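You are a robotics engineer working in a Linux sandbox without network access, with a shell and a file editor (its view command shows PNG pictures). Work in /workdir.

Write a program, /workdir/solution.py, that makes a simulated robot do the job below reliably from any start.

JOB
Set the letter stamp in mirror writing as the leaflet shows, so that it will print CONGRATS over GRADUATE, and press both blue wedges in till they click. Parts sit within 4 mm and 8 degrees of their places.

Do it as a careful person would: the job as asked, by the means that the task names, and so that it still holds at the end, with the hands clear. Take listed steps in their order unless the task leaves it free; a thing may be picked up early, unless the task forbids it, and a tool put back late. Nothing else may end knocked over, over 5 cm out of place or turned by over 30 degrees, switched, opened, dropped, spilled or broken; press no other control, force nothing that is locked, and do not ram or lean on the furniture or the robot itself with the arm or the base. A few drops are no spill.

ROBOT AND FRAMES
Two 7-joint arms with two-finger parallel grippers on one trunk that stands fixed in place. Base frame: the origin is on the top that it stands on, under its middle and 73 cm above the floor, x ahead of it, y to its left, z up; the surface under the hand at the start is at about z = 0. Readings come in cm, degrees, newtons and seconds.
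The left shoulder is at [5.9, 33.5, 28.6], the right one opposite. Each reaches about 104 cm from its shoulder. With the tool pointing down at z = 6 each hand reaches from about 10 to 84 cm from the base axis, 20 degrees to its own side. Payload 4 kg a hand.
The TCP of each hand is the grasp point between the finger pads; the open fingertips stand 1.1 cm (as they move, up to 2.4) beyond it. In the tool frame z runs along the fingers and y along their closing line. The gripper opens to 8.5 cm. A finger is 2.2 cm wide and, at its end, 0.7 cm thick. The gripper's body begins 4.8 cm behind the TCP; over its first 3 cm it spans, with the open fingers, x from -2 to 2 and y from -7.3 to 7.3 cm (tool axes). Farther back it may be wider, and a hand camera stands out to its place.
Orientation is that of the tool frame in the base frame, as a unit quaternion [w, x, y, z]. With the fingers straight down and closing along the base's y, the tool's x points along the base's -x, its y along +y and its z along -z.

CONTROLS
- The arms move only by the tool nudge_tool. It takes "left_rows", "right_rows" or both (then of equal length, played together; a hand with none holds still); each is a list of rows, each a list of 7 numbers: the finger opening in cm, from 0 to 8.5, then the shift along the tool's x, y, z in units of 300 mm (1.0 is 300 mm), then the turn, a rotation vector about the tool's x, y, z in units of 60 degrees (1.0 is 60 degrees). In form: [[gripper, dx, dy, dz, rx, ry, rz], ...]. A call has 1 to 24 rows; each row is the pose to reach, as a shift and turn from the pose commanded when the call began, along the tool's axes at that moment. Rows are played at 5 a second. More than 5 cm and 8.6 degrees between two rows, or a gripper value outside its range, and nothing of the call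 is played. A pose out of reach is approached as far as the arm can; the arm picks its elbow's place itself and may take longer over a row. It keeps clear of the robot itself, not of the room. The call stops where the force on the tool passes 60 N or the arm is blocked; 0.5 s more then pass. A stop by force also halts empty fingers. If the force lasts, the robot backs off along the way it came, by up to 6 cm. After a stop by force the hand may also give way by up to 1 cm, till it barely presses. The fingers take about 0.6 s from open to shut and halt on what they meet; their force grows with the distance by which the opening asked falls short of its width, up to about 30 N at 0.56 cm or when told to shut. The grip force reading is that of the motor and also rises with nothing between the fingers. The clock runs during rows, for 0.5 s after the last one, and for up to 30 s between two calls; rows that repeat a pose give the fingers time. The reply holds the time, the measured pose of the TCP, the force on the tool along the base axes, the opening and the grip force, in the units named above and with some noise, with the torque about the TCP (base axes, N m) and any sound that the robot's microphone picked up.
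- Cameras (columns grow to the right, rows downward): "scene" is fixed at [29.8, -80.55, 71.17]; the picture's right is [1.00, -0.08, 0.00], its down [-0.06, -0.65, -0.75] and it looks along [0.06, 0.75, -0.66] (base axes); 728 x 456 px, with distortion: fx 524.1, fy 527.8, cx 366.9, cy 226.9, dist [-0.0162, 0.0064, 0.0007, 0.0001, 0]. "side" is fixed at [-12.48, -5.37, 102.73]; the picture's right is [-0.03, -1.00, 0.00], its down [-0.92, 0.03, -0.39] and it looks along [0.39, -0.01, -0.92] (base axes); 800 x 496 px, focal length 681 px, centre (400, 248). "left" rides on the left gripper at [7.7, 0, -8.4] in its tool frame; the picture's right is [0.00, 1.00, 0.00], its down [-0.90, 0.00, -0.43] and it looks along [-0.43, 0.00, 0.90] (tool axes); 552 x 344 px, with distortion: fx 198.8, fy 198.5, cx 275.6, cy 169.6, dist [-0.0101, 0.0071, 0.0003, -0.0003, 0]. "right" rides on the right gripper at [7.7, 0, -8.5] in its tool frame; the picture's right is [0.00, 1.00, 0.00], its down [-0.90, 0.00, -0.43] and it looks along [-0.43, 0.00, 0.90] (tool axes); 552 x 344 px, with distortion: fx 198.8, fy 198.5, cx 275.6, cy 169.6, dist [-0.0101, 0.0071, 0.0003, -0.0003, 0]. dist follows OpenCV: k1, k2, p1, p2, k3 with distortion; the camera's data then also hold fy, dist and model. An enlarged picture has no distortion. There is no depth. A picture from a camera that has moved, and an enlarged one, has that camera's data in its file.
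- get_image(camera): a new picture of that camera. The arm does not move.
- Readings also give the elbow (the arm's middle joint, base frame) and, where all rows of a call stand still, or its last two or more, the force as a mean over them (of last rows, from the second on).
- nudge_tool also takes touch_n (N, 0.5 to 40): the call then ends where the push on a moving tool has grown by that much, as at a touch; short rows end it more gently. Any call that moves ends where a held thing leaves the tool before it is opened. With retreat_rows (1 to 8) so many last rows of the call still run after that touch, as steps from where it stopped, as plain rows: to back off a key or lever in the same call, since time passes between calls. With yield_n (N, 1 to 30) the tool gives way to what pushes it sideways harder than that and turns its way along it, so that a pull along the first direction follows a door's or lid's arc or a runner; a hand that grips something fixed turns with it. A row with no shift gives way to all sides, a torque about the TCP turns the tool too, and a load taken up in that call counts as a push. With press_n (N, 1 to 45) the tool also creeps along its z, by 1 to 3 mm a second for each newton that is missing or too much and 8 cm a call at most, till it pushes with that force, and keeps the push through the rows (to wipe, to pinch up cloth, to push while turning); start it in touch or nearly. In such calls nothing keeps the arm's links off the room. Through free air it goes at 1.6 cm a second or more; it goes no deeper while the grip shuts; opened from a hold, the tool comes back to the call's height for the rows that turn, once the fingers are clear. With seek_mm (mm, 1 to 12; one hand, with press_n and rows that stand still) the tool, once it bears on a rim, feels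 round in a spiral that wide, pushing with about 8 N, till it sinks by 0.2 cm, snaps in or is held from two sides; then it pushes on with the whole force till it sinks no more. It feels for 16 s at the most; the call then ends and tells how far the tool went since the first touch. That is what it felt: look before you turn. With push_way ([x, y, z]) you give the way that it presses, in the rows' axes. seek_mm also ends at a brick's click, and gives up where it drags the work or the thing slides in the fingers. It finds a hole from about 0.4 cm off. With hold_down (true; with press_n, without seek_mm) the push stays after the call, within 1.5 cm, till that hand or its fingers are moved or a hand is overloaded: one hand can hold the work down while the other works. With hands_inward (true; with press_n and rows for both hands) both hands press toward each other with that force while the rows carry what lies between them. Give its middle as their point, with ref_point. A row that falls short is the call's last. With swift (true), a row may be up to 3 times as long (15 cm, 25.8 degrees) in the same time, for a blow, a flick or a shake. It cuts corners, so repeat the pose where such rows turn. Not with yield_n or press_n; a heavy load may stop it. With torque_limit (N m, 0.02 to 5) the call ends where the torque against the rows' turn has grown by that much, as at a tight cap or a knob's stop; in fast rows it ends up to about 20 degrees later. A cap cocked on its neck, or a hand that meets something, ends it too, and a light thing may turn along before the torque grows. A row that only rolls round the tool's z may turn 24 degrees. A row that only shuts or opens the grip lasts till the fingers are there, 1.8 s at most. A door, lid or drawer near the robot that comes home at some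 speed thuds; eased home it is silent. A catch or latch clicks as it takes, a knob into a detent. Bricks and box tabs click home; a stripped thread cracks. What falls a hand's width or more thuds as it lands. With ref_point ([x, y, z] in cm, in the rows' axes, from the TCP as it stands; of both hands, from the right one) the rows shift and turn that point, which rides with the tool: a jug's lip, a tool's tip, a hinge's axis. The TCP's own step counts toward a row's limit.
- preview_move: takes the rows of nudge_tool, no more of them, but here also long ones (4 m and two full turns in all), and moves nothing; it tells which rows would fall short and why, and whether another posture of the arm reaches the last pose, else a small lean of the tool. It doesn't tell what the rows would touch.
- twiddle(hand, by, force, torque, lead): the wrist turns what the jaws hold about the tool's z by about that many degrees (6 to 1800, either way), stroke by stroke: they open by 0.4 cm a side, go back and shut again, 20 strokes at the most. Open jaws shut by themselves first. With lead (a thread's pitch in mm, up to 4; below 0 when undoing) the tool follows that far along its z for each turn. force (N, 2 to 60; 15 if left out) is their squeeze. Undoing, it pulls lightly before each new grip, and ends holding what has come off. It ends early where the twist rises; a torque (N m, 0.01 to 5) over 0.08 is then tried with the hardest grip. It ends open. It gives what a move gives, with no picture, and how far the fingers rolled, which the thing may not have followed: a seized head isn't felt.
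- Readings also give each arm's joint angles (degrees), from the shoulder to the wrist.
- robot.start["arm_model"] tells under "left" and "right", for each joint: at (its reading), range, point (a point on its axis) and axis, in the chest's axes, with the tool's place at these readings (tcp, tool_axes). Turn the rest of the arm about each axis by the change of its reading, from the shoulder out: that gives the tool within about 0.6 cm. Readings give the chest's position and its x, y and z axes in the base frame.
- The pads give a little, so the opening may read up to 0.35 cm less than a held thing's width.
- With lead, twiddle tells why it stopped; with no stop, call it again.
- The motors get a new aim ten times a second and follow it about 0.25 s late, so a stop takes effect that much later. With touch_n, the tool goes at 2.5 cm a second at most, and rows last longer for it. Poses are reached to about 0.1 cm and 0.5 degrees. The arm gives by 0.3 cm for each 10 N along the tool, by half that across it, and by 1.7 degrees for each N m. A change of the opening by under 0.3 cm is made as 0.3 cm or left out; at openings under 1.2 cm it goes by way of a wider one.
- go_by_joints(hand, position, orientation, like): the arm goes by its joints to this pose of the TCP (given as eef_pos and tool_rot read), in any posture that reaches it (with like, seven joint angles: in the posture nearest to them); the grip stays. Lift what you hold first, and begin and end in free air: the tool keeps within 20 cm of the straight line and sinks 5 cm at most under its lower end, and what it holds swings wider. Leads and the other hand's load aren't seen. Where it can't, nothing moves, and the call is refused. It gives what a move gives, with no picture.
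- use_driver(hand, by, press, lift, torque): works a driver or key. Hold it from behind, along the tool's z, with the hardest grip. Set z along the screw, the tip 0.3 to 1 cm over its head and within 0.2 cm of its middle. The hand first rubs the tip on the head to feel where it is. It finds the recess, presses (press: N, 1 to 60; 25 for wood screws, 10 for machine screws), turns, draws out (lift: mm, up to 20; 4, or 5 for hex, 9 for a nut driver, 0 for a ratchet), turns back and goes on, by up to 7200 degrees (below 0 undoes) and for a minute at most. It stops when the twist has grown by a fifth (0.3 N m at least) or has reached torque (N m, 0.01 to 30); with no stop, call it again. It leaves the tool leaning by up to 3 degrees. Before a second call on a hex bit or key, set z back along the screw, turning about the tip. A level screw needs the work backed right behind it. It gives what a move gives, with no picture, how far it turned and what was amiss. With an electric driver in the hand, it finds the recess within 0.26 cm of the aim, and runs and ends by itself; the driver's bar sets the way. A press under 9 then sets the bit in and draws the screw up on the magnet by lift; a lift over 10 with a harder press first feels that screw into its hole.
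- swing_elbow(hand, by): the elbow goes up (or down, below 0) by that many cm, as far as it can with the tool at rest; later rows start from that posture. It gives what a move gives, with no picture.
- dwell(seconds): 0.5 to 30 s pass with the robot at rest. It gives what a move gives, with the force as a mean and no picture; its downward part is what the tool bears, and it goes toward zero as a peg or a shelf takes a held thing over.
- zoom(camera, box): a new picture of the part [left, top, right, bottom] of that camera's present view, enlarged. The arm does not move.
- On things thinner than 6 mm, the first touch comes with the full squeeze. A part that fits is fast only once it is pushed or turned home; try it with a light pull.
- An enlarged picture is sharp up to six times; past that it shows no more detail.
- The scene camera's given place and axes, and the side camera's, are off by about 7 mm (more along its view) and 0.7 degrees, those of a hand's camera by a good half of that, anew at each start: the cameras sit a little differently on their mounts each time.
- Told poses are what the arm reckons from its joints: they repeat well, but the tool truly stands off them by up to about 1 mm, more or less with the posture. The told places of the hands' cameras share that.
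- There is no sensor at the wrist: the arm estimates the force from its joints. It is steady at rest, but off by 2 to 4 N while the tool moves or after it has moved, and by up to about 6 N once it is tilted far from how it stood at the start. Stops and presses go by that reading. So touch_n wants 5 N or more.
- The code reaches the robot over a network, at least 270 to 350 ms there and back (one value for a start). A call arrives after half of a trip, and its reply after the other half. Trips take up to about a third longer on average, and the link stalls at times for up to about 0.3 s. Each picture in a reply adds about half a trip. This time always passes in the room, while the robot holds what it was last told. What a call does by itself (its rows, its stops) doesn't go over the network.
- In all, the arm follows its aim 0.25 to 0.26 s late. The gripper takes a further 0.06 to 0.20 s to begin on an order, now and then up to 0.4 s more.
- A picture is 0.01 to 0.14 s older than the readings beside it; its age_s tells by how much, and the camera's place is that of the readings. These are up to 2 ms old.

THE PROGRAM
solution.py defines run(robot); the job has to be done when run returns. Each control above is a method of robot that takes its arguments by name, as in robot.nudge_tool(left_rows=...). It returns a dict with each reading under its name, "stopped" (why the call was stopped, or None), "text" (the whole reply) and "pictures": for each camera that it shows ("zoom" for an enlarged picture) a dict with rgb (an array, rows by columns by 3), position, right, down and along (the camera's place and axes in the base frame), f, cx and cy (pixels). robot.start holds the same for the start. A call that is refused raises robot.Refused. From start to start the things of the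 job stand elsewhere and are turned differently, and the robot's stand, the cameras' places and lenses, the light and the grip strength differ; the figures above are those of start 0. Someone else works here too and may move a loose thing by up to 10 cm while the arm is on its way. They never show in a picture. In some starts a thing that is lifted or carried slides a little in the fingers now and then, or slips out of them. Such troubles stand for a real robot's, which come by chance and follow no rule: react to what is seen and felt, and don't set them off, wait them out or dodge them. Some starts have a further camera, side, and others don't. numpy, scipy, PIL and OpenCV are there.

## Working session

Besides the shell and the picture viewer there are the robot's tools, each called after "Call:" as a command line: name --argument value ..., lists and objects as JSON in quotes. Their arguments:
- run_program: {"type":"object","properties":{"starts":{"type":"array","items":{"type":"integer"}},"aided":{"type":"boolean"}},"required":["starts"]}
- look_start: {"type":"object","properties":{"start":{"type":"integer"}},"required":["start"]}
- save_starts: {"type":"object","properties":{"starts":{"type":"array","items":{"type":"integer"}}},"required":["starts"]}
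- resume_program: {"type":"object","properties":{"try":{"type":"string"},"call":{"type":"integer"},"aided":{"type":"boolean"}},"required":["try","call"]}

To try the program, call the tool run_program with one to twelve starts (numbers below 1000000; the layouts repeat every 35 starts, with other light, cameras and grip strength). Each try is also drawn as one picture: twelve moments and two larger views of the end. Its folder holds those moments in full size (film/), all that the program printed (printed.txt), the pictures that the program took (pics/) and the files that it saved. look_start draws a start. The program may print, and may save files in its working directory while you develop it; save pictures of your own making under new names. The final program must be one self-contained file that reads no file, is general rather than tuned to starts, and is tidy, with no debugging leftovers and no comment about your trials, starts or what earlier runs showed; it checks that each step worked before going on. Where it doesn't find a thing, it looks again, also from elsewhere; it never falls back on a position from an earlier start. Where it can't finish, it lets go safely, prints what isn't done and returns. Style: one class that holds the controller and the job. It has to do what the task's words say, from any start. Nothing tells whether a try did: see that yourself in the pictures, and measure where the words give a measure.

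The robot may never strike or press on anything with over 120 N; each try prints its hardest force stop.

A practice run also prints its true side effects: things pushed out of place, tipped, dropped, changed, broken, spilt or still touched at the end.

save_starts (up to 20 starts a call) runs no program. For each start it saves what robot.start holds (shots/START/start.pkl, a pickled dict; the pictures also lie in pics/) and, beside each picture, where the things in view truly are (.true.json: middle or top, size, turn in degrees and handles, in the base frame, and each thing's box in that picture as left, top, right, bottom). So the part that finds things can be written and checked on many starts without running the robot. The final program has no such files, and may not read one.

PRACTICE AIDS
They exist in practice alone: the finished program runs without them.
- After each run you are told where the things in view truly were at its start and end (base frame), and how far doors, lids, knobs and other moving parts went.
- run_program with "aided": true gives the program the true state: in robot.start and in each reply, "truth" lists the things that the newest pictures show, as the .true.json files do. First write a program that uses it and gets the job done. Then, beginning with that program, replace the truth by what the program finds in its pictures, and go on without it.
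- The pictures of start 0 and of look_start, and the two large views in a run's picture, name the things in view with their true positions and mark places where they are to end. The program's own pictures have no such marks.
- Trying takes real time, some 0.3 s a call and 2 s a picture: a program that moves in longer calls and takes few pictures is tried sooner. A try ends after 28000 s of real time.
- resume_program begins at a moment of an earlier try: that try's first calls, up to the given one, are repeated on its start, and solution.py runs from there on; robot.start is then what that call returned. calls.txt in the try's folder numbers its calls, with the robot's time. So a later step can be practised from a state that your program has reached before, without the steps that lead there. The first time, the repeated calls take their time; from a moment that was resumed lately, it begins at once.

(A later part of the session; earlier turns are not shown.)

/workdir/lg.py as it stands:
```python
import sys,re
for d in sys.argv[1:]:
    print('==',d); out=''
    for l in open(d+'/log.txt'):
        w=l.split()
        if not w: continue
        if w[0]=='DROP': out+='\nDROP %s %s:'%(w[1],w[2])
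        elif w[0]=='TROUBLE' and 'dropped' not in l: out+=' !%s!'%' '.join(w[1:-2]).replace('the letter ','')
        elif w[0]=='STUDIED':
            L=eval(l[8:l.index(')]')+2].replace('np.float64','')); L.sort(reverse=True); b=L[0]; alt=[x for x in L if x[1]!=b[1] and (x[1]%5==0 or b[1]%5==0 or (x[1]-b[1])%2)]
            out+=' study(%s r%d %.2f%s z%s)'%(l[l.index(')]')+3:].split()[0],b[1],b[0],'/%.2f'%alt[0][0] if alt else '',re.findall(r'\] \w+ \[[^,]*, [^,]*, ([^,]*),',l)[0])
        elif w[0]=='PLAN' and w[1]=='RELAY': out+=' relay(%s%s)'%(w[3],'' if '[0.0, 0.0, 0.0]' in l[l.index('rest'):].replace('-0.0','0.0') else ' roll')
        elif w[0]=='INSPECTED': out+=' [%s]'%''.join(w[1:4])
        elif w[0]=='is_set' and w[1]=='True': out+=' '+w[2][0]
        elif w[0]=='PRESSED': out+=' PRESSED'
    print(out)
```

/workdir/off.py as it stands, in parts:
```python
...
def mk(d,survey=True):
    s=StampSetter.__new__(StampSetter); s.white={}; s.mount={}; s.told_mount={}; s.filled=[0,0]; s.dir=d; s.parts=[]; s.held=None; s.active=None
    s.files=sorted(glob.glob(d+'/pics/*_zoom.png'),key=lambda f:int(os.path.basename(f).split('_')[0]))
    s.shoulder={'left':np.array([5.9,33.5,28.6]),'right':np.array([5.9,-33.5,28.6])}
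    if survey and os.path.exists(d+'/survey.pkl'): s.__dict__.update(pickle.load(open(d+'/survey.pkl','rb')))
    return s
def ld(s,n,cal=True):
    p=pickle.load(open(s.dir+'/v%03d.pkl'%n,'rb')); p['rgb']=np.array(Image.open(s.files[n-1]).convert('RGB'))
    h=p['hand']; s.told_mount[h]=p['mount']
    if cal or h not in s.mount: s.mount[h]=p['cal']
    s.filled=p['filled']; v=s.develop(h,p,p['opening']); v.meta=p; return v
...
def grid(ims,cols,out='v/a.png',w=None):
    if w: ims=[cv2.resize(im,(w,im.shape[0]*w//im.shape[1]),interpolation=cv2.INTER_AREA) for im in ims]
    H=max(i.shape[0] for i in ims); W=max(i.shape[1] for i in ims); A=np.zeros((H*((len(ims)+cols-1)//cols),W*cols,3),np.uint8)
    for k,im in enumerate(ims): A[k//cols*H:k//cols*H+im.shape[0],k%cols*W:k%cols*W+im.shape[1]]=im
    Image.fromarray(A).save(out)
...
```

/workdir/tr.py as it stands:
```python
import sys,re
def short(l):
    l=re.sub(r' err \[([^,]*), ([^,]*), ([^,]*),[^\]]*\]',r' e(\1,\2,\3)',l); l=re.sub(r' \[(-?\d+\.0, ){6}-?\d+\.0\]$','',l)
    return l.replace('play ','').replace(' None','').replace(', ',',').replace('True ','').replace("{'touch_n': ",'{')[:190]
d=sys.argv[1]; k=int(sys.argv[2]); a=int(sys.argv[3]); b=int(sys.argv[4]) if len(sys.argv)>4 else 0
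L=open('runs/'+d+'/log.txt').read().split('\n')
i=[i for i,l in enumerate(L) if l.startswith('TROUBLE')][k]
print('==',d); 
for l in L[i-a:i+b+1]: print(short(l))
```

Call:
run_program --starts '[25,27,28,29,30,31,32,33,34,58]'

```text
start 25: the program ran to its end; ended at 940 s after 512 calls; force stops 0; side effects: none; picture: runs/022_start25/film.png
truly, at the start (base frame, cm): stamp holder middle [37.3, 9.2, 1.2], turned 61.0 degrees; letter c tile middle [30.2, 41.3, 1.1], turned -75.0 degrees; letter o tile middle [21.5, 7.2, 1.3], turned 48.0 degrees; letter n tile middle [36.8, 29.0, 1.3], turned -115.0 degrees; letter g tile middle [34.6, -27.0, 0.9], turned -114.0 degrees; letter r tile middle [42.1, -11.4, 0.9], turned 2.0 degrees; letter a tile middle [17.8, 0.8, 1.3], turned -97.0 degrees; letter t tile middle [22.0, 0.6, 1.3], turned 64.0 degrees; letter s tile middle [19.8, -13.1, 1.3], turned 112.0 degrees; letter g tile middle [36.5, -17.6, 1.3], turned -78.0 degrees; letter r tile middle [26.6, -4.7, 1.3], turned -3.0 degrees; letter a tile middle [16.2, -5.8, 1.3], turned -148.0 degrees; letter d tile middle [25.5, 23.7, 1.3], turned 54.0 degrees; letter u tile middle [31.7, 28.9, 1.3], turned 65.0 degrees; letter a tile middle [36.5, 41.6, 1.1], turned -141.0 degrees; letter t tile middle [15.7, 35.3, 1.3], turned -149.0 degrees
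truly, at the end (base frame, cm): stamp holder middle [37.2, 9.2, 1.2], turned 60.0 degrees; letter c tile middle [38.8, 16.5, 2.2], turned 60.0 degrees; letter o tile middle [37.9, 14.9, 2.2], turned 60.0 degrees; letter n tile middle [37.0, 13.3, 2.2], turned 60.0 degrees; letter g tile middle [42.7, 14.2, 2.1], turned 60.0 degrees; letter r tile middle [41.8, 12.7, 2.1], turned 60.0 degrees; letter a tile middle [40.9, 11.1, 2.2], turned 60.0 degrees; letter t tile middle [33.4, 7.0, 2.2], turned 60.0 degrees; letter s tile middle [32.5, 5.5, 2.2], turned 60.0 degrees; letter g tile middle [36.1, 11.8, 2.2], turned 60.0 degrees; letter r tile middle [35.2, 10.2, 2.2], turned 60.0 degrees; letter a tile middle [34.3, 8.6, 2.2], turned 60.0 degrees; letter d tile middle [40.0, 9.6, 2.2], turned 60.0 degrees; letter u tile middle [39.1, 8.0, 2.2], turned 60.0 degrees; letter a tile middle [38.2, 6.4, 2.2], turned 60.0 degrees; letter t tile middle [37.3, 4.9, 2.2], turned 60.0 degrees
460 the letter G did not get to its place
Both rows are set and locked.

start 27: the program ran to its end; ended at 744 s after 423 calls; force stops 0; side effects: none; picture: runs/022_start27/film.png
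truly, at the start (base frame, cm): stamp holder middle [34.7, -6.5, 1.2], turned -90.0 degrees; letter c tile middle [21.3, 5.3, 1.3], turned -73.0 degrees; letter o tile middle [19.2, 13.5, 0.9], turned -101.0 degrees; letter n tile middle [34.5, 22.4, 1.3], turned -2.0 degrees; letter g tile middle [49.0, -17.6, 0.9], turned -24.0 degrees; letter r tile middle [38.9, -30.7, 1.3], turned 161.0 degrees; letter a tile middle [20.1, -21.4, 1.1], turned 118.0 degrees; letter t tile middle [31.3, -37.6, 1.3], turned -54.0 degrees; letter s tile middle [19.2, -30.1, 0.9], turned -10.0 degrees; letter g tile middle [48.7, -26.2, 0.9], turned -177.0 degrees; letter r tile middle [28.9, -20.9, 1.3], turned 87.0 degrees; letter a tile middle [28.8, -31.6, 1.3], turned 2.0 degrees; letter d tile middle [21.3, -3.8, 1.3], turned 40.0 degrees; letter u tile middle [42.3, -4.3, 1.3], turned -55.0 degrees; letter a tile middle [44.1, 6.1, 0.9], turned 105.0 degrees; letter t tile middle [21.0, 19.4, 1.3], turned -90.0 degrees
truly, at the end (base frame, cm): stamp holder middle [34.8, -6.7, 1.2], turned -90.0 degrees; letter c tile middle [37.0, -13.8, 2.2], turned -90.0 degrees; letter o tile middle [37.1, -12.0, 2.2], turned -90.0 degrees; letter n tile middle [37.1, -10.2, 2.2], turned 90.0 degrees; letter g tile middle [32.6, -13.8, 2.2], turned -90.0 degrees; letter r tile middle [37.1, -6.6, 2.2], turned -90.0 degrees; letter a tile middle [32.6, -10.2, 2.2], turned -90.0 degrees; letter t tile middle [32.6, -3.0, 2.2], turned -90.0 degrees; letter s tile middle [37.1, -1.2, 2.2], turned -90.0 degrees; letter g tile middle [37.1, -8.4, 2.2], turned -90.0 degrees; letter r tile middle [32.6, -12.0, 2.2], turned -90.0 degrees; letter a tile middle [32.6, -4.8, 2.2], turned -90.0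 degrees; letter d tile middle [32.6, -8.4, 2.2], turned -90.0 degrees; letter u tile middle [32.6, -6.6, 2.2], turned -90.0 degrees; letter a tile middle [37.1, -4.8, 2.2], turned -90.0 degrees; letter t tile middle [37.1, -3.0, 2.2], turned -90.0 degrees
Both rows are set and locked.

start 28: the program ran to its end; ended at 730 s after 428 calls; force stops 0; side effects: none; picture: runs/022_start28/film.png
truly, at the start (base frame, cm): stamp holder middle [34.7, 3.5, 1.2], turned -90.0 degrees; letter c tile middle [34.5, 34.4, 1.3], turned -73.0 degrees; letter o tile middle [43.8, 14.2, 0.9], turned 4.0 degrees; letter n tile middle [38.9, 17.0, 1.3], turned -11.0 degrees; letter g tile middle [38.8, -17.8, 1.3], turned -32.0 degrees; letter r tile middle [37.6, -24.8, 1.3], turned -95.0 degrees; letter a tile middle [30.8, -20.0, 1.3], turned 120.0 degrees; letter t tile middle [19.7, -17.0, 1.1], turned 50.0 degrees; letter s tile middle [30.6, -28.1, 1.3], turned -145.0 degrees; letter g tile middle [44.7, -9.7, 0.9], turned 117.0 degrees; letter r tile middle [13.9, -8.5, 0.9], turned -137.0 degrees; letter a tile middle [21.5, -27.9, 1.3], turned -18.0 degrees; letter d tile middle [19.8, 30.9, 1.1], turned -148.0 degrees; letter u tile middle [21.2, -1.4, 1.3], turned 70.0 degrees; letter a tile middle [26.0, 0.8, 1.3], turned 31.0 degrees; letter t tile middle [25.7, 5.3, 1.3], turned 8.0 degrees
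truly, at the end (base frame, cm): stamp holder middle [34.7, 3.4, 1.2], turned -90.0 degrees; letter c tile middle [36.9, -3.7, 2.2], turned -90.0 degrees; letter o tile middle [37.0, -1.9, 2.2], turned -90.0 degrees; letter n tile middle [37.0, -0.1, 2.2], turned -90.0 degrees; letter g tile middle [37.0, 1.7, 2.2], turned -90.0 degrees; letter r tile middle [32.5, -1.9, 2.2], turned -90.0 degrees; letter a tile middle [32.4, -0.1, 2.2], turned -90.0 degrees; letter t tile middle [37.0, 7.1, 2.2], turned -90.0 degrees; letter s tile middle [37.0, 9.0, 2.2], turned -90.0 degrees; letter g tile middle [32.5, -3.7, 2.2], turned -90.0 degrees; letter r tile middle [37.0, 3.5, 2.2], turned -90.0 degrees; letter a tile middle [37.0, 5.3, 2.2], turned -90.0 degrees; letter d tile middle [32.5, 1.7, 2.2], turned -90.0 degrees; letter u tile middle [32.5, 3.5, 2.2], turned -90.0 degrees; letter a tile middle [32.5, 5.3, 2.2], turned -90.0 degrees; letter t tile middle [32.5, 7.2, 2.2], turned -90.0 degrees
Both rows are set and locked.

start 29: the program ran to its end; ended at 1023 s after 552 calls; force stops 0; side effects: none; picture: runs/022_start29/film.png
truly, at the start (base frame, cm): stamp holder middle [29.7, -1.5, 1.2], turned -90.0 degrees; letter c tile middle [35.0, 19.1, 1.3], turned -88.0 degrees; letter o tile middle [31.7, 31.3, 1.1], turned -131.0 degrees; letter n tile middle [17.3, 24.9, 1.3], turned 27.0 degrees; letter g tile middle [38.2, -13.2, 1.1], turned 88.0 degrees; letter r tile middle [41.1, -20.9, 0.9], turned -174.0 degrees; letter a tile middle [24.5, -19.3, 1.3], turned 46.0 degrees; letter t tile middle [20.4, -8.2, 1.3], turned -11.0 degrees; letter s tile middle [14.3, -21.0, 0.9], turned -18.0 degrees; letter g tile middle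 [35.8, -31.5, 1.3], turned -34.0 degrees; letter r tile middle [7.2, -24.0, 0.9], turned 97.0 degrees; letter a tile middle [16.1, -8.6, 1.3], turned 84.0 degrees; letter d tile middle [30.7, 18.4, 1.3], turned -179.0 degrees; letter u tile middle [38.7, 2.3, 1.1], turned -26.0 degrees; letter a tile middle [17.6, 3.3, 1.3], turned 58.0 degrees; letter t tile middle [37.6, 28.2, 1.3], turned 131.0 degrees
truly, at the end (base frame, cm): stamp holder middle [29.4, -1.6, 1.2], turned -90.0 degrees; letter c tile middle [31.7, -8.7, 2.2], turned -90.0 degrees; letter o tile middle [31.6, -6.9, 2.2], turned 90.0 degrees; letter n tile middle [31.6, -5.1, 2.2], turned 90.0 degrees; letter g tile middle [27.2, -8.7, 2.2], turned -90.0 degrees; letter r tile middle [31.7, -1.5, 2.2], turned -90.0 degrees; letter a tile middle [31.7, 0.3, 2.2], turned -90.0 degrees; letter t tile middle [31.6, 2.1, 2.2], turned -90.0 degrees; letter s tile middle [31.6, 4.0, 2.2], turned -90.0 degrees; letter g tile middle [31.6, -3.3, 2.2], turned -90.0 degrees; letter r tile middle [27.1, -6.9, 2.2], turned -90.0 degrees; letter a tile middle [27.2, 0.3, 2.2], turned -91.0 degrees; letter d tile middle [27.2, -3.3, 2.2], turned -90.0 degrees; letter u tile middle [27.2, -1.5, 2.2], turned -90.0 degrees; letter a tile middle [27.2, -5.1, 2.2], turned -90.0 degrees; letter t tile middle [27.1, 2.1, 2.2], turned -91.0 degrees
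386 the letter S did not get to its place
599 the letter R is not where it was seen
Both rows are set and locked.

start 30: the program ran to its end; ended at 811 s after 470 calls; force stops 0; side effects: none; picture: runs/022_start30/film.png
truly, at the start (base frame, cm): stamp holder middle [29.7, -1.5, 1.2], turned -90.0 degrees; letter c tile middle [18.9, -1.8, 1.3], turned -79.0 degrees; letter o tile middle [37.4, 15.2, 1.3], turned 35.0 degrees; letter n tile middle [15.0, 9.6, 1.1], turned 9.0 degrees; letter g tile middle [30.6, -28.9, 1.3], turned 83.0 degrees; letter r tile middle [38.5, -28.3, 1.1], turned -44.0 degrees; letter a tile middle [20.0, -8.5, 1.3], turned -111.0 degrees; letter t tile middle [15.4, -16.2, 1.2], turned -131.0 degrees; letter s tile middle [22.4, -24.3, 1.3], turned 113.0 degrees; letter g tile middle [43.2, -10.1, 0.9], turned -106.0 degrees; letter r tile middle [9.9, -13.4, 0.9], turned 180.0 degrees; letter a tile middle [26.5, -17.9, 1.3], turned -104.0 degrees; letter d tile middle [28.1, 29.1, 1.3], turned 15.0 degrees; letter u tile middle [14.7, 24.6, 1.1], turned 96.0 degrees; letter a tile middle [38.3, 0.1, 1.1], turned 117.0 degrees; letter t tile middle [19.4, 1.8, 1.3], turned 108.0 degrees
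truly, at the end (base frame, cm): stamp holder middle [29.8, -1.6, 1.2], turned -90.0 degrees; letter c tile middle [32.0, -8.8, 2.2], turned -90.0 degrees; letter o tile middle [32.0, -7.0, 2.2], turned -90.0 degrees; letter n tile middle [32.1, -5.2, 2.2], turned 90.0 degrees; letter g tile middle [27.5, -8.8, 2.2], turned -90.0 degrees; letter r tile middle [32.0, -1.6, 2.2], turned -90.0 degrees; letter a tile middle [32.1, 0.2, 2.2], turned -90.0 degrees; letter t tile middle [27.5, 2.0, 2.2], turned -90.0 degrees; letter s tile middle [32.0, 3.9, 2.2], turned 90.0 degrees; letter g tile middle [32.0, -3.4, 2.2], turned -90.0 degrees; letter r tile middle [27.5, -7.0, 2.2], turned -90.0 degrees; letter a tile middle [27.5, -5.2, 2.2], turned -90.0 degrees; letter d tile middle [27.6, -3.4, 2.2], turned -90.0 degrees; letter u tile middle [27.6, -1.6, 2.2], turned -90.0 degrees; letter a tile middle [27.6, 0.2, 2.2], turned -90.0 degrees; letter t tile middle [32.1, 2.1, 2.2], turned -90.0 degrees
152 the letter C was not caught between the fingers
Both rows are set and locked.

start 31: the program ran to its end; ended at 860 s after 484 calls; force stops 0; side effects: none; picture: runs/022_start31/film.png
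truly, at the start (base frame, cm): stamp holder middle [29.7, -1.5, 1.2], turned -90.0 degrees; letter c tile middle [17.8, 6.4, 1.3], turned 13.0 degrees; letter o tile middle [20.4, 16.6, 1.3], turned -13.0 degrees; letter n tile middle [37.5, 13.1, 1.3], turned 139.0 degrees; letter g tile middle [41.1, -16.1, 0.9], turned 81.0 degrees; letter r tile middle [36.6, -38.3, 0.9], turned -146.0 degrees; letter a tile middle [21.2, -17.9, 1.3], turned -103.0 degrees; letter t tile middle [15.0, -23.6, 1.1], turned -66.0 degrees; letter s tile middle [21.7, -10.7, 1.3], turned -152.0 degrees; letter g tile middle [37.0, -21.8, 1.3], turned -177.0 degrees; letter r tile middle [14.0, -14.6, 0.9], turned -137.0 degrees; letter a tile middle [21.6, -27.8, 1.3], turned -58.0 degrees; letter d tile middle [39.7, 2.0, 0.9], turned 70.0 degrees; letter u tile middle [13.9, 20.9, 0.9], turned 117.0 degrees; letter a tile middle [22.5, 4.2, 1.3], turned -9.0 degrees; letter t tile middle [19.3, -4.0, 1.3], turned 161.0 degrees
truly, at the end (base frame, cm): stamp holder middle [29.8, -1.5, 1.2], turned -90.0 degrees; letter c tile middle [32.0, -8.6, 2.2], turned -90.0 degrees; letter o tile middle [32.0, -6.8, 2.2], turned 90.0 degrees; letter n tile middle [32.0, -5.0, 2.2], turned 90.0 degrees; letter g tile middle [27.6, -8.6, 2.2], turned -90.0 degrees; letter r tile middle [27.5, -6.8, 2.2], turned -90.0 degrees; letter a tile middle [32.0, 0.4, 2.2], turned -90.0 degrees; letter t tile middle [27.5, 2.2, 2.2], turned -90.0 degrees; letter s tile middle [32.0, 4.0, 2.2], turned -90.0 degrees; letter g tile middle [32.1, -3.2, 2.2], turned -90.0 degrees; letter r tile middle [32.1, -1.4, 2.2], turned -90.0 degrees; letter a tile middle [27.5, 0.4, 2.2], turned -90.0 degrees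; letter d tile middle [27.5, -3.2, 2.2], turned -90.0 degrees; letter u tile middle [27.6, -1.4, 2.2], turned -90.0 degrees; letter a tile middle [27.5, -5.0, 2.2], turned -90.0 degrees; letter t tile middle [32.0, 2.2, 2.2], turned -90.0 degrees
184 the letter O is not where it was seen
451 the hand did not get to a wedge
Both rows are set and locked.

start 32: the program ran to its end; ended at 779 s after 431 calls; force stops 0; side effects: none; picture: runs/022_start32/film.png
truly, at the start (base frame, cm): stamp holder middle [29.7, -1.5, 1.2], turned -90.0 degrees; letter c tile middle [31.2, 16.6, 1.3], turned -161.0 degrees; letter o tile middle [25.0, 31.0, 1.2], turned 170.0 degrees; letter n tile middle [38.1, 31.5, 0.9], turned -108.0 degrees; letter g tile middle [39.6, -11.0, 0.9], turned 29.0 degrees; letter r tile middle [42.4, -18.6, 0.9], turned -139.0 degrees; letter a tile middle [18.6, -11.1, 1.3], turned 93.0 degrees; letter t tile middle [7.3, -13.4, 0.9], turned 72.0 degrees; letter s tile middle [15.9, -22.5, 1.3], turned 139.0 degrees; letter g tile middle [32.4, -14.0, 1.3], turned 15.0 degrees; letter r tile middle [25.3, -30.7, 1.3], turned -177.0 degrees; letter a tile middle [5.8, -25.6, 0.9], turned 72.0 degrees; letter d tile middle [21.8, 19.8, 1.3], turned 65.0 degrees; letter u tile middle [28.1, -15.6, 1.3], turned 114.0 degrees; letter a tile middle [18.7, 5.4, 1.3], turned -13.0 degrees; letter t tile middle [20.7, -5.8, 1.3], turned 37.0 degrees
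truly, at the end (base frame, cm): stamp holder middle [29.7, -1.6, 1.2], turned -90.0 degrees; letter c tile middle [32.0, -8.7, 2.2], turned -90.0 degrees; letter o tile middle [32.0, -6.9, 2.2], turned 90.0 degrees; letter n tile middle [32.0, -5.1, 2.2], turned -90.0 degrees; letter g tile middle [32.0, -3.3, 2.2], turned -90.0 degrees; letter r tile middle [27.5, -6.9, 2.2], turned -90.0 degrees; letter a tile middle [27.5, -5.1, 2.2], turned -90.0 degrees; letter t tile middle [27.4, 2.1, 2.2], turned -90.0 degrees; letter s tile middle [32.0, 3.9, 2.2], turned 90.0 degrees; letter g tile middle [27.5, -8.7, 2.2], turned -90.0 degrees; letter r tile middle [32.0, -1.5, 2.2], turned -90.0 degrees; letter a tile middle [27.4, 0.3, 2.2], turned -90.0 degrees; letter d tile middle [27.5, -3.3, 2.2], turned -90.0 degrees; letter u tile middle [27.4, -1.5, 2.2], turned -90.0 degrees; letter a tile middle [31.9, 0.3, 2.2], turned -90.0 degrees; letter t tile middle [32.0, 2.1, 2.2], turned -90.0 degrees
Both rows are set and locked.

start 33: the program ran to its end; ended at 1236 s after 618 calls; force stops 0; side effects: none; picture: runs/022_start33/film.png
truly, at the start (base frame, cm): stamp holder middle [34.0, 3.1, 1.2], turned -91.0 degrees; letter c tile middle [38.7, 17.4, 1.3], turned -111.0 degrees; letter o tile middle [20.4, 10.9, 1.3], turned 19.0 degrees; letter n tile middle [21.9, 25.8, 1.3], turned 107.0 degrees; letter g tile middle [45.6, -11.7, 0.9], turned -24.0 degrees; letter r tile middle [45.3, -28.2, 0.9], turned 172.0 degrees; letter a tile middle [23.3, -3.2, 1.3], turned -90.0 degrees; letter t tile middle [27.4, -9.9, 1.3], turned -169.0 degrees; letter s tile middle [30.5, -20.6, 1.3], turned 42.0 degrees; letter g tile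 middle [40.3, -24.7, 1.3], turned 92.0 degrees; letter r tile middle [29.9, -27.9, 1.3], turned -113.0 degrees; letter a tile middle [19.0, -21.4, 1.1], turned 68.0 degrees; letter d tile middle [40.0, 30.1, 1.3], turned -78.0 degrees; letter u tile middle [33.9, 21.0, 1.3], turned 156.0 degrees; letter a tile middle [43.0, 11.7, 1.1], turned -25.0 degrees; letter t tile middle [20.5, 16.3, 1.3], turned 132.0 degrees
truly, at the end (base frame, cm): stamp holder middle [33.9, 2.9, 1.2], turned -91.0 degrees; letter c tile middle [36.1, -4.2, 2.2], turned -91.0 degrees; letter o tile middle [36.1, -2.4, 2.2], turned 89.0 degrees; letter n tile middle [36.1, -0.6, 2.2], turned 89.0 degrees; letter g tile middle [31.5, -4.1, 2.2], turned -91.0 degrees; letter r tile middle [31.5, -2.3, 2.2], turned -91.0 degrees; letter a tile middle [31.6, -0.5, 2.2], turned -91.0 degrees; letter t tile middle [36.2, 6.6, 2.2], turned -91.0 degrees; letter s tile middle [36.2, 8.5, 2.2], turned 88.0 degrees; letter g tile middle [36.1, 1.2, 2.2], turned -91.0 degrees; letter r tile middle [36.1, 3.0, 2.2], turned -91.0 degrees; letter a tile middle [18.9, -21.4, 1.1], turned 69.0 degrees; letter d tile middle [22.4, 18.0, 1.3], turned 0.0 degrees; letter u tile middle [33.9, 20.9, 1.3], turned 156.0 degrees; letter a tile middle [36.2, 4.8, 2.2], turned -91.0 degrees; letter t tile middle [20.4, 16.2, 1.3], turned 132.0 degrees
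515 the letter D did not get to its place
575 the letter D was not lifted
709 the letter D was not found
859 the letter D was not found
960 the letter D was not found
1098 the letter D is not where it was seen
1231 the letter D was not found
quit

start 34: the program ran to its end; ended at 926 s after 520 calls; force stops 0; side effects: none; picture: runs/022_start34/film.png
truly, at the start (base frame, cm): stamp holder middle [30.1, 7.4, 1.2], turned -21.0 degrees; letter c tile middle [33.3, 22.7, 1.3], turned 143.0 degrees; letter o tile middle [43.3, 24.8, 1.1], turned -60.0 degrees; letter n tile middle [36.1, 28.1, 1.3], turned -137.0 degrees; letter g tile middle [45.2, -5.9, 0.9], turned 172.0 degrees; letter r tile middle [43.3, -16.1, 1.1], turned -71.0 degrees; letter a tile middle [20.3, -4.6, 1.2], turned 162.0 degrees; letter t tile middle [28.1, -21.5, 1.3], turned -161.0 degrees; letter s tile middle [31.4, -26.5, 1.3], turned -24.0 degrees; letter g tile middle [40.1, -8.1, 1.3], turned -7.0 degrees; letter r tile middle [21.3, -20.2, 1.3], turned 92.0 degrees; letter a tile middle [17.1, -25.3, 0.9], turned 89.0 degrees; letter d tile middle [20.8, 18.7, 1.3], turned -143.0 degrees; letter u tile middle [37.8, 33.9, 1.3], turned -65.0 degrees; letter a tile middle [29.5, 28.4, 1.3], turned 48.0 degrees; letter t tile middle [43.2, 31.9, 1.2], turned 50.0 degrees
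truly, at the end (base frame, cm): stamp holder middle [30.1, 7.2, 1.2], turned -21.0 degrees; letter c tile middle [37.6, 6.7, 2.2], turned -21.0 degrees; letter o tile middle [35.9, 7.4, 2.2], turned -21.0 degrees; letter n tile middle [34.2, 8.0, 2.2], turned 159.0 degrees; letter g tile middle [36.0, 2.5, 2.2], turned -21.0 degrees; letter r tile middle [34.3, 3.1, 2.2], turned -21.0 degrees; letter a tile middle [27.6, 5.8, 2.2], turned -21.0 degrees; letter t tile middle [27.5, 10.6, 2.2], turned -21.0 degrees; letter s tile middle [25.8, 11.3, 2.2], turned -21.0 degrees; letter g tile middle [32.6, 8.6, 2.2], turned -21.0 degrees; letter r tile middle [30.9, 9.3, 2.2], turned -21.0 degrees; letter a tile middle [32.6, 3.8, 2.2], turned -21.0 degrees; letter d tile middle [30.9, 4.4, 2.2], turned -21.0 degrees; letter u tile middle [29.3, 5.1, 2.2], turned -21.0 degrees; letter a tile middle [29.2, 10.0, 2.2], turned -21.0 degrees; letter t tile middle [25.9, 6.4, 2.2], turned -21.0 degrees
206 the letter O is not in its place
409 a wedge did not get to its place
Both rows are set and locked.

start 58: the program ran to its end; ended at 885 s after 514 calls; force stops 0; side effects: none; picture: runs/022_start58/film.png
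truly, at the start (base frame, cm): stamp holder middle [39.6, 10.4, 1.2], turned -179.0 degrees; letter c tile middle [24.7, 18.5, 1.3], turned 11.0 degrees; letter o tile middle [42.9, 36.5, 1.1], turned -170.0 degrees; letter n tile middle [33.3, 36.1, 1.1], turned -104.0 degrees; letter g tile middle [46.7, -6.2, 0.9], turned -173.0 degrees; letter r tile middle [41.2, -26.9, 1.3], turned 168.0 degrees; letter a tile middle [29.9, -27.3, 1.3], turned -158.0 degrees; letter t tile middle [18.8, -16.0, 0.9], turned -2.0 degrees; letter s tile middle [28.7, -20.4, 1.3], turned 91.0 degrees; letter g tile middle [41.4, -14.6, 1.3], turned -180.0 degrees; letter r tile middle [22.4, -19.4, 1.3], turned 77.0 degrees; letter a tile middle [24.1, -2.5, 1.3], turned -129.0 degrees; letter d tile middle [41.8, 28.0, 1.3], turned 48.0 degrees; letter u tile middle [20.2, 13.8, 1.2], turned 44.0 degrees; letter a tile middle [20.8, 2.8, 1.3], turned 178.0 degrees; letter t tile middle [39.7, 36.1, 1.1], turned -6.0 degrees
truly, at the end (base frame, cm): stamp holder middle [39.6, 10.4, 1.2], turned -179.0 degrees; letter c tile middle [32.5, 8.0, 2.2], turned -179.0 degrees; letter o tile middle [34.3, 8.1, 2.2], turned 1.0 degrees; letter n tile middle [36.1, 8.1, 2.2], turned -179.0 degrees; letter g tile middle [32.4, 12.5, 2.2], turned -179.0 degrees; letter r tile middle [34.2, 12.6, 2.2], turned -179.0 degrees; letter a tile middle [36.0, 12.6, 2.2], turned -179.0 degrees; letter t tile middle [43.3, 8.2, 2.2], turned -180.0 degrees; letter s tile middle [45.1, 8.3, 2.2], turned -179.0 degrees; letter g tile middle [37.9, 8.2, 2.2], turned -179.0 degrees; letter r tile middle [39.7, 8.2, 2.2], turned -179.0 degrees; letter a tile middle [41.4, 12.7, 2.2], turned -179.0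 degrees; letter d tile middle [37.8, 12.6, 2.2], turned -179.0 degrees; letter u tile middle [39.6, 12.7, 2.2], turned -179.0 degrees; letter a tile middle [41.5, 8.1, 2.2], turned -179.0 degrees; letter t tile middle [43.2, 12.7, 2.2], turned -180.0 degrees
595 the letter A is not in its place
769 the letter A was not found
Both rows are set and locked.
```

```bash
cd /workdir; python3 lg.py runs/022_start{25,29,30,31,33,34,58} | cut -c1-900; grep -c WOUND runs/022_*/log.txt | tr '\n' ' '; python3 tr.py 022_start33 1 9 70 | grep -v '^seat\|^view\|^left\|^right'
```

```text
== runs/022_start25
 C O N G R A T S [8[8,0]] w PRESSED !G did not get to its place! [9[9,0]] G R A D U relay(A) A relay(T) T E [17[9,8]] relay(wedge) [17[9,8]] w PRESSED [18[9,9]]
== runs/022_start29
 C O N G R A T !S did not get to its place! [7[7,0]] study(S r3 0.67 z1.29) relay(S roll) study(S r0 0.94/0.50 z1.12) S [8[8,0]] G relay(R) !R is not where it was seen! [10[9,1]] relay(R) R A D U A relay(T) T E [17[9,8]] [18[9,9]]
== runs/022_start30
 !C was not caught between the fingers! [0[0,0]] C O N G R A T S [8[8,0]] G R A D U A T E [17[9,8]] w PRESSED [18[9,9]]
== runs/022_start31
 C !O is not where it was seen! [1[1,0]] O N G R A T S [8[8,0]] !the hand did not get to a wedge! [8[8,0]] [8[8,0]] w PRESSED relay(G) G R A D U A T E [17[9,8]] [18[9,9]]
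== runs/022_start33
 C O N G R A T S [8[8,0]] w PRESSED G R A relay(D) !D did not get to its place! [12[9,3]] study(D r3 0.69/0.43 z1.2) relay(D roll) !D was not lifted! [12[9,3]] !D was not found! [12[9,3]] study(T r0 0.86/0.45 z1.14) study(T r0 0.91/0.48 z1.0) !D was not found! [12[9,3]] !D was not found! [12[9,3]] study(D r1 0.48/0.44 z1.17) relay(D roll) !D is not where it was seen! [12[9,3]] study(T r0 0.84/0.44 z1.15) !D was not found!
== runs/022_start34
 C !O is not in its place! [2[2,0]] N G R A T S [8[8,0]] !a wedge did not get to its place! study(wedge r3 0.83/0.68 z2.01) [8[8,0]] study(wedge r3 0.86/0.68 z1.99) [8[8,0]] relay(wedge roll) study(wedge r0 0.87/0.70 z1.08) [8[8,0]] G relay(R) R A D U A relay(T) T E [17[9,8]] w PRESSED [18[9,9]]
== runs/022_start58
 C relay(O) O N G R A T S [8[8,0]] w PRESSED G R A D U !A is not in its place! study(U r0 0.80/0.39 z1.97) [13[9,4]] U !A was not found! [15[9,6]] T E [17[9,8]] w PRESSED [18[9,9]]
runs/022_start25/log.txt:0 runs/022_start27/log.txt:0 runs/022_start28/log.txt:1 runs/022_start29/log.txt:2 runs/022_start30/log.txt:0 runs/022_start31/log.txt:2 runs/022_start32/log.txt:0 runs/022_start33/log.txt:0 runs/022_start34/log.txt:1 runs/022_start58/log.txt:0 == 022_start33
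PARKED  left 559.5 [-33.0,2.0,26.0,116.0,-1.0,62.0,62.0] [21.96,58.01,25.08]
PLAN RELAY right D [25.63,16.64,1.2,-93.04,49.19,93.04] s0.69 v1.00 cost 1.333 grip [-2.47,-0.0,0.9,-109.58,-0.0,142.8] open 3.3 slack 0 rest [0.0,20.0,0.0] 22.8s
TROUBLE the letter D was not lifted t 575.1
troubleview 104
INSPECT [9,3]
holder [-0.02,-0.04,0.05,-0.1,-0.11,0.02] 1.0 1.0
INSPECTED 12 [9,3] []
STOCK {'D': 1}
holder [0.0,0.01,0.06,-0.01,-0.06,-0.01] 1.0 1.0
holder [0.01,0.02,-0.01,0.03,-0.01,-0.01] 1.0 0.785
PARKED  right 595.0 [-44.0,2.0,14.0,116.0,-1.0,62.0,61.0] [21.8,-57.94,25.1]
holder [-0.01,0.03,-0.02,0.02,-0.02,0.14] 1.0 0.446
PARKED  left 602.1 [-32.0,2.0,26.0,116.0,-1.0,62.0,62.0] [21.87,57.9,25.01]
holder [0.0,-0.09,0.04,0.06,0.1,-0.05] 1.0 0.961
PARKED  right 617.3 [-45.0,2.0,13.0,116.0,-0.0,62.0,61.0] [22.07,-57.95,25.11]
holder [0.08,0.06,-0.07,0.03,-0.06,0.0] 1.0 1.0
PARKED  left 626.4 [-34.0,2.0,25.0,116.0,-1.0,62.0,62.0] [21.88,58.01,24.93]
holder [-0.08,0.0,0.0,-0.0,-0.0,-0.07] 1.0 0.124
PARKED  right 633.1 [-42.0,2.0,16.0,116.0,-1.0,62.0,62.0] [21.92,-58.03,25.06]
holder [0.0,0.0,0.0,-0.0,-0.0,-0.0] 0.0 0.0
PARKED  left 640.0 [-34.0,2.0,25.0,116.0,-1.0,62.0,62.0] [21.9,57.96,24.9]
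holder [-0.07,-0.08,0.06,0.13,-0.01,-0.08] 1.0 0.788
PARKED  right 648.5 [-44.0,2.0,14.0,116.0,-1.0,62.0,62.0] [21.96,-58.04,25.05]
holder [0.13,0.06,0.01,0.06,-0.08,0.09] 1.0 1.0
PARKED  left 664.6 [-36.0,2.0,23.0,116.0,-1.0,62.0,62.0] [21.85,57.96,24.98]
holder [0.0,0.0,0.0,0.0,-0.0,0.0] 0.0 0.0
PARKED  right 672.9 [-42.0,2.0,16.0,116.0,-1.0,62.0,62.0] [22.12,-58.01,24.96]
```

```bash
cd /workdir && python3 tr.py 022_start33 1 8 5; grep -n 'STUD\|TROUBLE\|PLAN.*D \[' runs/022_start33/log.txt | tail -22 | cut -c1-200; python3 tr.py 022_start33 1 0 190 | grep 'ident\|^view' | tr '\n' ' ' | cut -c1-2500
```

```text
== 022_start33
PARKED  left 559.5 [-33.0,2.0,26.0,116.0,-1.0,62.0,62.0] [21.96,58.01,25.08]
PLAN RELAY right D [25.63,16.64,1.2,-93.04,49.19,93.04] s0.69 v1.00 cost 1.333 grip [-2.47,-0.0,0.9,-109.58,-0.0,142.8] open 3.3 slack 0 rest [0.0,20.0,0.0] 22.8s
right 29 t 567.6 at [24.11,18.37,8.29] e(0.18,-0.23,-0.16) F [-0.5,-0.2,0.6] w 3.27 
view 103 right f 1034.4
right 2 t 570.1 at [24.81,17.7,5.72] e(-0.07,-0.07,-0.05) F [-0.2,0.0,2.8] w 3.27 {10}
right 4 t 571.8 at [25.1,17.35,3.78] e(-0.02,-0.04,-0.06) F [-0.8,1.0,2.9] w 3.27 {10}
right 2 t 573.4 at [25.09,17.36,3.83] e(-0.02,-0.05,-0.11) F [-0.8,1.0,3.2] w 2.4 
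right 3 False t 575.1 at [24.36,18.36,8.34] e(0.03,-0.06,-0.13) F [-0.5,1.0,0.3] w 0.0 stopped in row 3 (right hand): the held thing left the tool; the commanded pose is now the measured one
TROUBLE the letter D was not lifted t 575.1
view 104 right f 199.3
troubleview 104
right 2 t 577.3 at [24.36,18.36,8.34] e(0.0,0.0,-0.0) F [-0.5,1.0,0.3] w 3.27 
right 3 t 578.8 at [23.59,19.31,12.87] e(0.05,-0.05,-0.04) F [-0.4,0.3,0.7] w 3.27 
INSPECT [9,3]
426:PLAN RELAY left D [40.03, 30.27, 0.74, -0.74, 0.68, -77.21] s0.91 v1.00 cost 0.611 grip [-0.0, -0.45, 2.47, 11.77, 11.77, -89.44] open 2.7 slack 0 rest [0.0, 0.0, 0.0] 12.7s
435:TROUBLE the letter D did not get to its place t 515.3
463:STUDY False [25.5, 16.7, 1.0] {'D': 1}
473:STUDIED [(np.float64(0.69), 1), (np.float64(0.69), 3), (np.float64(0.69), 1), (np.float64(0.69), 3), (np.float64(0.69), 1), (np.float64(0.69), 3), (np.float64(0.68), 3), (np.float64(0.68), 1), (np
478:PLAN RELAY right D [25.63, 16.64, 1.2, -93.04, 49.19, 93.04] s0.69 v1.00 cost 1.333 grip [-2.47, -0.0, 0.9, -109.58, -0.0, 142.8] open 3.3 slack 0 rest [0.0, 20.0, 0.0] 22.8s
485:TROUBLE the letter D was not lifted t 575.1
582:TROUBLE the letter D was not found t 709.9
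623:STUDY False [21.42, 17.35, 1.0] {'D': 1}
633:STUDIED [(np.float64(0.86), 0), (np.float64(0.86), 0), (np.float64(0.45), 2), (np.float64(0.45), 4), (np.float64(0.45), 2), (np.float64(0.45), 4), (np.float64(0.42), 4), (np.float64(0.42), 2), (np
673:STUDY False [21.61, 17.47, 1.0] {'D': 1, 'T': 1}
683:STUDIED [(np.float64(0.91), 0), (np.float64(0.48), 1), (np.float64(0.42), 2), (np.float64(0.42), 2), (np.float64(0.4), 1), (np.float64(0.41), 1), (np.float64(0.45), 2), (np.float64(0.35), 4), (np.
689:TROUBLE the letter D was not found t 859.2
770:TROUBLE the letter D was not found t 960.4
848:STUDY False [21.64, 17.41, 1.0] {'D': 1, 'T': 1}
858:STUDIED [(np.float64(0.48), 1), (np.float64(0.39), 2), (np.float64(0.43), 1), (np.float64(0.38), 2), (np.float64(0.42), 1), (np.float64(0.44), 2), (np.float64(0.35), 4), (np.float64(0.34), 4), (np
864:PLAN RELAY left D [22.02, 17.88, 1.17, 43.05, 81.8, -40.44] s0.48 v1.00 cost 0.834 grip [-2.47, -0.0, 0.9, -109.58, -0.0, 142.8] open 3.3 slack 0 rest [0.0, 20.0, 0.0] 9.2s
867:TROUBLE the letter D is not where it was seen t 1098.5
935:STUDY False [21.49, 17.25, 1.0] {'D': 1}
945:STUDIED [(np.float64(0.84), 0), (np.float64(0.84), 0), (np.float64(0.84), 0), (np.float64(0.44), 4), (np.float64(0.44), 2), (np.float64(0.44), 4), (np.float64(0.44), 2), (np.float64(0.42), 2), (np
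963:TROUBLE the letter D was not found t 1231.4
view 104 right f 199.3 view 105 right f 475.1 view 106 right f 199.3 view 107 right f 199.3 view 108 left f 199.3 view 109 right f 199.3 view 110 left f 199.3 view 111 right f 199.3 view 112 left f 199.3 view 113 right f 199.3 view 114 left f 199.3 view 115 right f 199.3 view 116 left f 199.3 view 117 left f 199.3 view 118 right f 199.3 view 119 left f 199.3 view 120 left f 199.3 view 121 right f 199.3 view 122 right f 199.3 view 123 right f 475.3 view 124 right f 199.3 view 125 right f 199.3 view 126 right f 199.3 view 127 right f 199.3 view 128 right f 199.3 view 129 right f 199.3 view 130 right f 1188.6 identify T [20.37,16.27,0.9,-1.78,-1.58,132.01] s0.87 v1.00 view 131 right f 1090.0 view 132 right f 1107.0 view 133 right f 1096.2 ident_ T [20.74,16.44,0.87,5.08,6.22,130.92] s0.46 v1.00 ident_ T [20.68,18.07,0.93,5.83,-8.72,51.32] s0.47 v1.00 ident_ T [20.79,16.86,0.79,-0.52,2.09,133.33] s0.43 v1.00 view 134 left f 199.3 view 135 right f 199.3 view 136 left f 199.3 view 137 right f 199.3 view 138 left f 199.3 view 139 left f 199.3 view 140 left f 199.3 view 141 left f 199.3 view 142 left f 199.3 view 143 left f 1178.7 identify T [21.75,17.01,0.99,7.67,4.94,-137.01] s0.35 v1.00 view 144 left f 1074.2 
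```

```bash
cd /workdir && cat > t.py <<'EOF'
from off import *
s=mk('runs/022_start33')
grid([ld(s,n).meta['rgb'] for n in (106,130,131,132,133,143)],3,w=440)
EOF
python3 t.py; python3 tr.py 022_start58 0 12 32 | cut -c1-160;  python3 tr.py 022_start34 0 8 8 | cut -c1-160
```

```text
== 022_start58
view 104 right f 1153.8
grip A [-0.16,-0.04,-0.0,-0.0,-0.7,0.01] tight 0.689 loose 0.738 [0.18,0.06,-0.21,0.1,0.43,0.05]
view 105 right f 199.3
holder [-0.02,-0.04,0.03,-0.11,-0.17,-0.13] 1.0 0.738
right 1 t 587.6 at [41.79,12.63,6.21] e(-0.08,-0.03,0.05) F [-0.8,-0.2,0.4] w 2.42 
right 1 t 588.6 at [41.86,12.67,5.35] e(-0.01,-0.07,0.01) F [-0.7,-0.9,-0.1] w 2.42 
right 8 False t 591.0 at [41.84,12.62,4.55] e(-0.02,-0.01,-0.67) F [-1.0,-0.7,0.4] w 2.42 stopped in row 8 (right hand): the force on the tool changed by as muc
right 3 t 592.4 at [41.51,12.65,4.68] e(0.1,-0.04,-0.03) F [0.7,-0.1,-1.2] w 2.42 
right 2 t 593.8 at [41.41,12.57,4.69] e(-0.01,0.04,-0.04) F [1.7,0.1,-1.0] w 3.0 
right 3 t 595.1 at [41.27,12.56,9.16] e(-0.1,0.03,-0.01) F [-1.0,-0.8,-0.2] w 2.96 
view 106 right f 1185.4
is_set False A [-0.38,-0.03,-2.11] 0.839
TROUBLE the letter A is not in its place t 595.1
view 107 right f 199.3
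troubleview 107
INSPECT [9,5]
right 12 t 599.4 at [39.62,4.24,13.81] e(-0.09,0.01,0.03) F [-0.3,-0.6,-0.5] w 8.5 
view 108 right f 473.1
holder [0.04,0.03,0.01,0.04,0.38,0.1] 0.943 1.0
seat C [-0.01,0.03,-0.11] 0.824
seat O [-0.0,0.01,-0.08] 0.717
seat N [0.0,0.04,-0.59] 0.688
seat G [0.01,-0.03,-1.49] 0.703
seat R [-0.0,-0.02,-0.04] 0.71
seat A [0.01,0.02,-0.9] 0.742
seat T [0.01,-0.04,0.21] 0.785
seat S [0.03,-0.04,-0.12] 0.82
seat wedge [-0.08,-0.03,-0.11] 0.712
seat G [-0.01,-0.01,0.04] 0.783
seat R [-0.03,-0.01,-0.11] 0.686
seat A [-0.01,0.0,0.13] 0.785
seat D [-0.04,0.02,-0.46] 0.828
seat False U [-0.37,-0.01,-0.33] 0.85
view 109 right f 1040.8
seat False U [-0.37,-0.02,-0.89] 0.911
STUDY False [40.73,12.63,3.06] {'U': 1,'A': 1}
right 4 t 603.9 at [42.78,16.0,10.03] e(-0.05,0.09,0.03) F [-0.4,-0.7,0.0] w 8.5 
view 110 right f 1090.0
right 12 t 608.5 at [44.13,10.65,9.99] e(-0.06,0.01,0.07) F [0.0,-0.5,-0.8] w 8.5 
view 111 right f 1090.0
right 23 t 615.6 at [37.27,14.66,10.06] e(0.01,0.03,0.0) F [-0.7,-1.6,-1.2] w 8.5 
view 112 right f 1095.3
ident_ U [39.82,12.57,1.9,-0.14,-1.45,179.32] s0.80 v1.00
ident_ U [39.81,12.65,1.88,0.17,-0.98,-179.49] s0.80 v1.00
ident_ U [39.91,12.58,1.89,-0.67,0.82,-179.78] s0.81 v1.00
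== 022_start34
left 2 t 198.7 at [36.65,7.2,6.64] e(-0.03,-0.07,-0.03) F [-0.4,-0.4,1.8] w 2.41 
left 1 t 199.8 at [36.7,7.17,5.7] e(0.04,-0.06,-0.03) F [1.3,-0.7,0.9] w 2.41 
left 8 False t 202.0 at [36.68,7.19,4.89] e(-0.4,-0.07,-0.54) F [0.4,-1.1,2.1] w 2.41 stopped in row 7 (left hand): the force on the tool changed by as much as 
left 3 t 203.4 at [37.02,7.06,4.95] e(-0.02,-0.0,0.06) F [-0.8,-0.3,1.2] w 2.41 
left 2 t 204.8 at [37.01,7.04,4.98] e(-0.04,0.02,0.04) F [-0.7,-0.4,1.3] w 3.0 
left 3 t 206.3 at [40.46,5.7,9.54] e(-0.09,0.02,0.01) F [1.5,1.0,1.0] w 3.0 
view 51 left f 1191.9
is_set False O [0.01,0.01,0.94] 0.594
TROUBLE the letter O is not in its place t 206.3
view 52 left f 199.3
troubleview 52
INSPECT [1,0]
left 17 t 211.5 at [32.27,12.9,13.86] e(0.0,0.05,0.06) F [-1.3,0.1,0.3] w 8.51 
view 53 left f 461.3
holder [-0.01,-0.04,-0.05,0.02,-0.26,-0.02] 0.886 1.0
seat C [0.01,-0.01,-0.52] 0.835
seat O [-0.06,-0.0,1.65] 0.896
```

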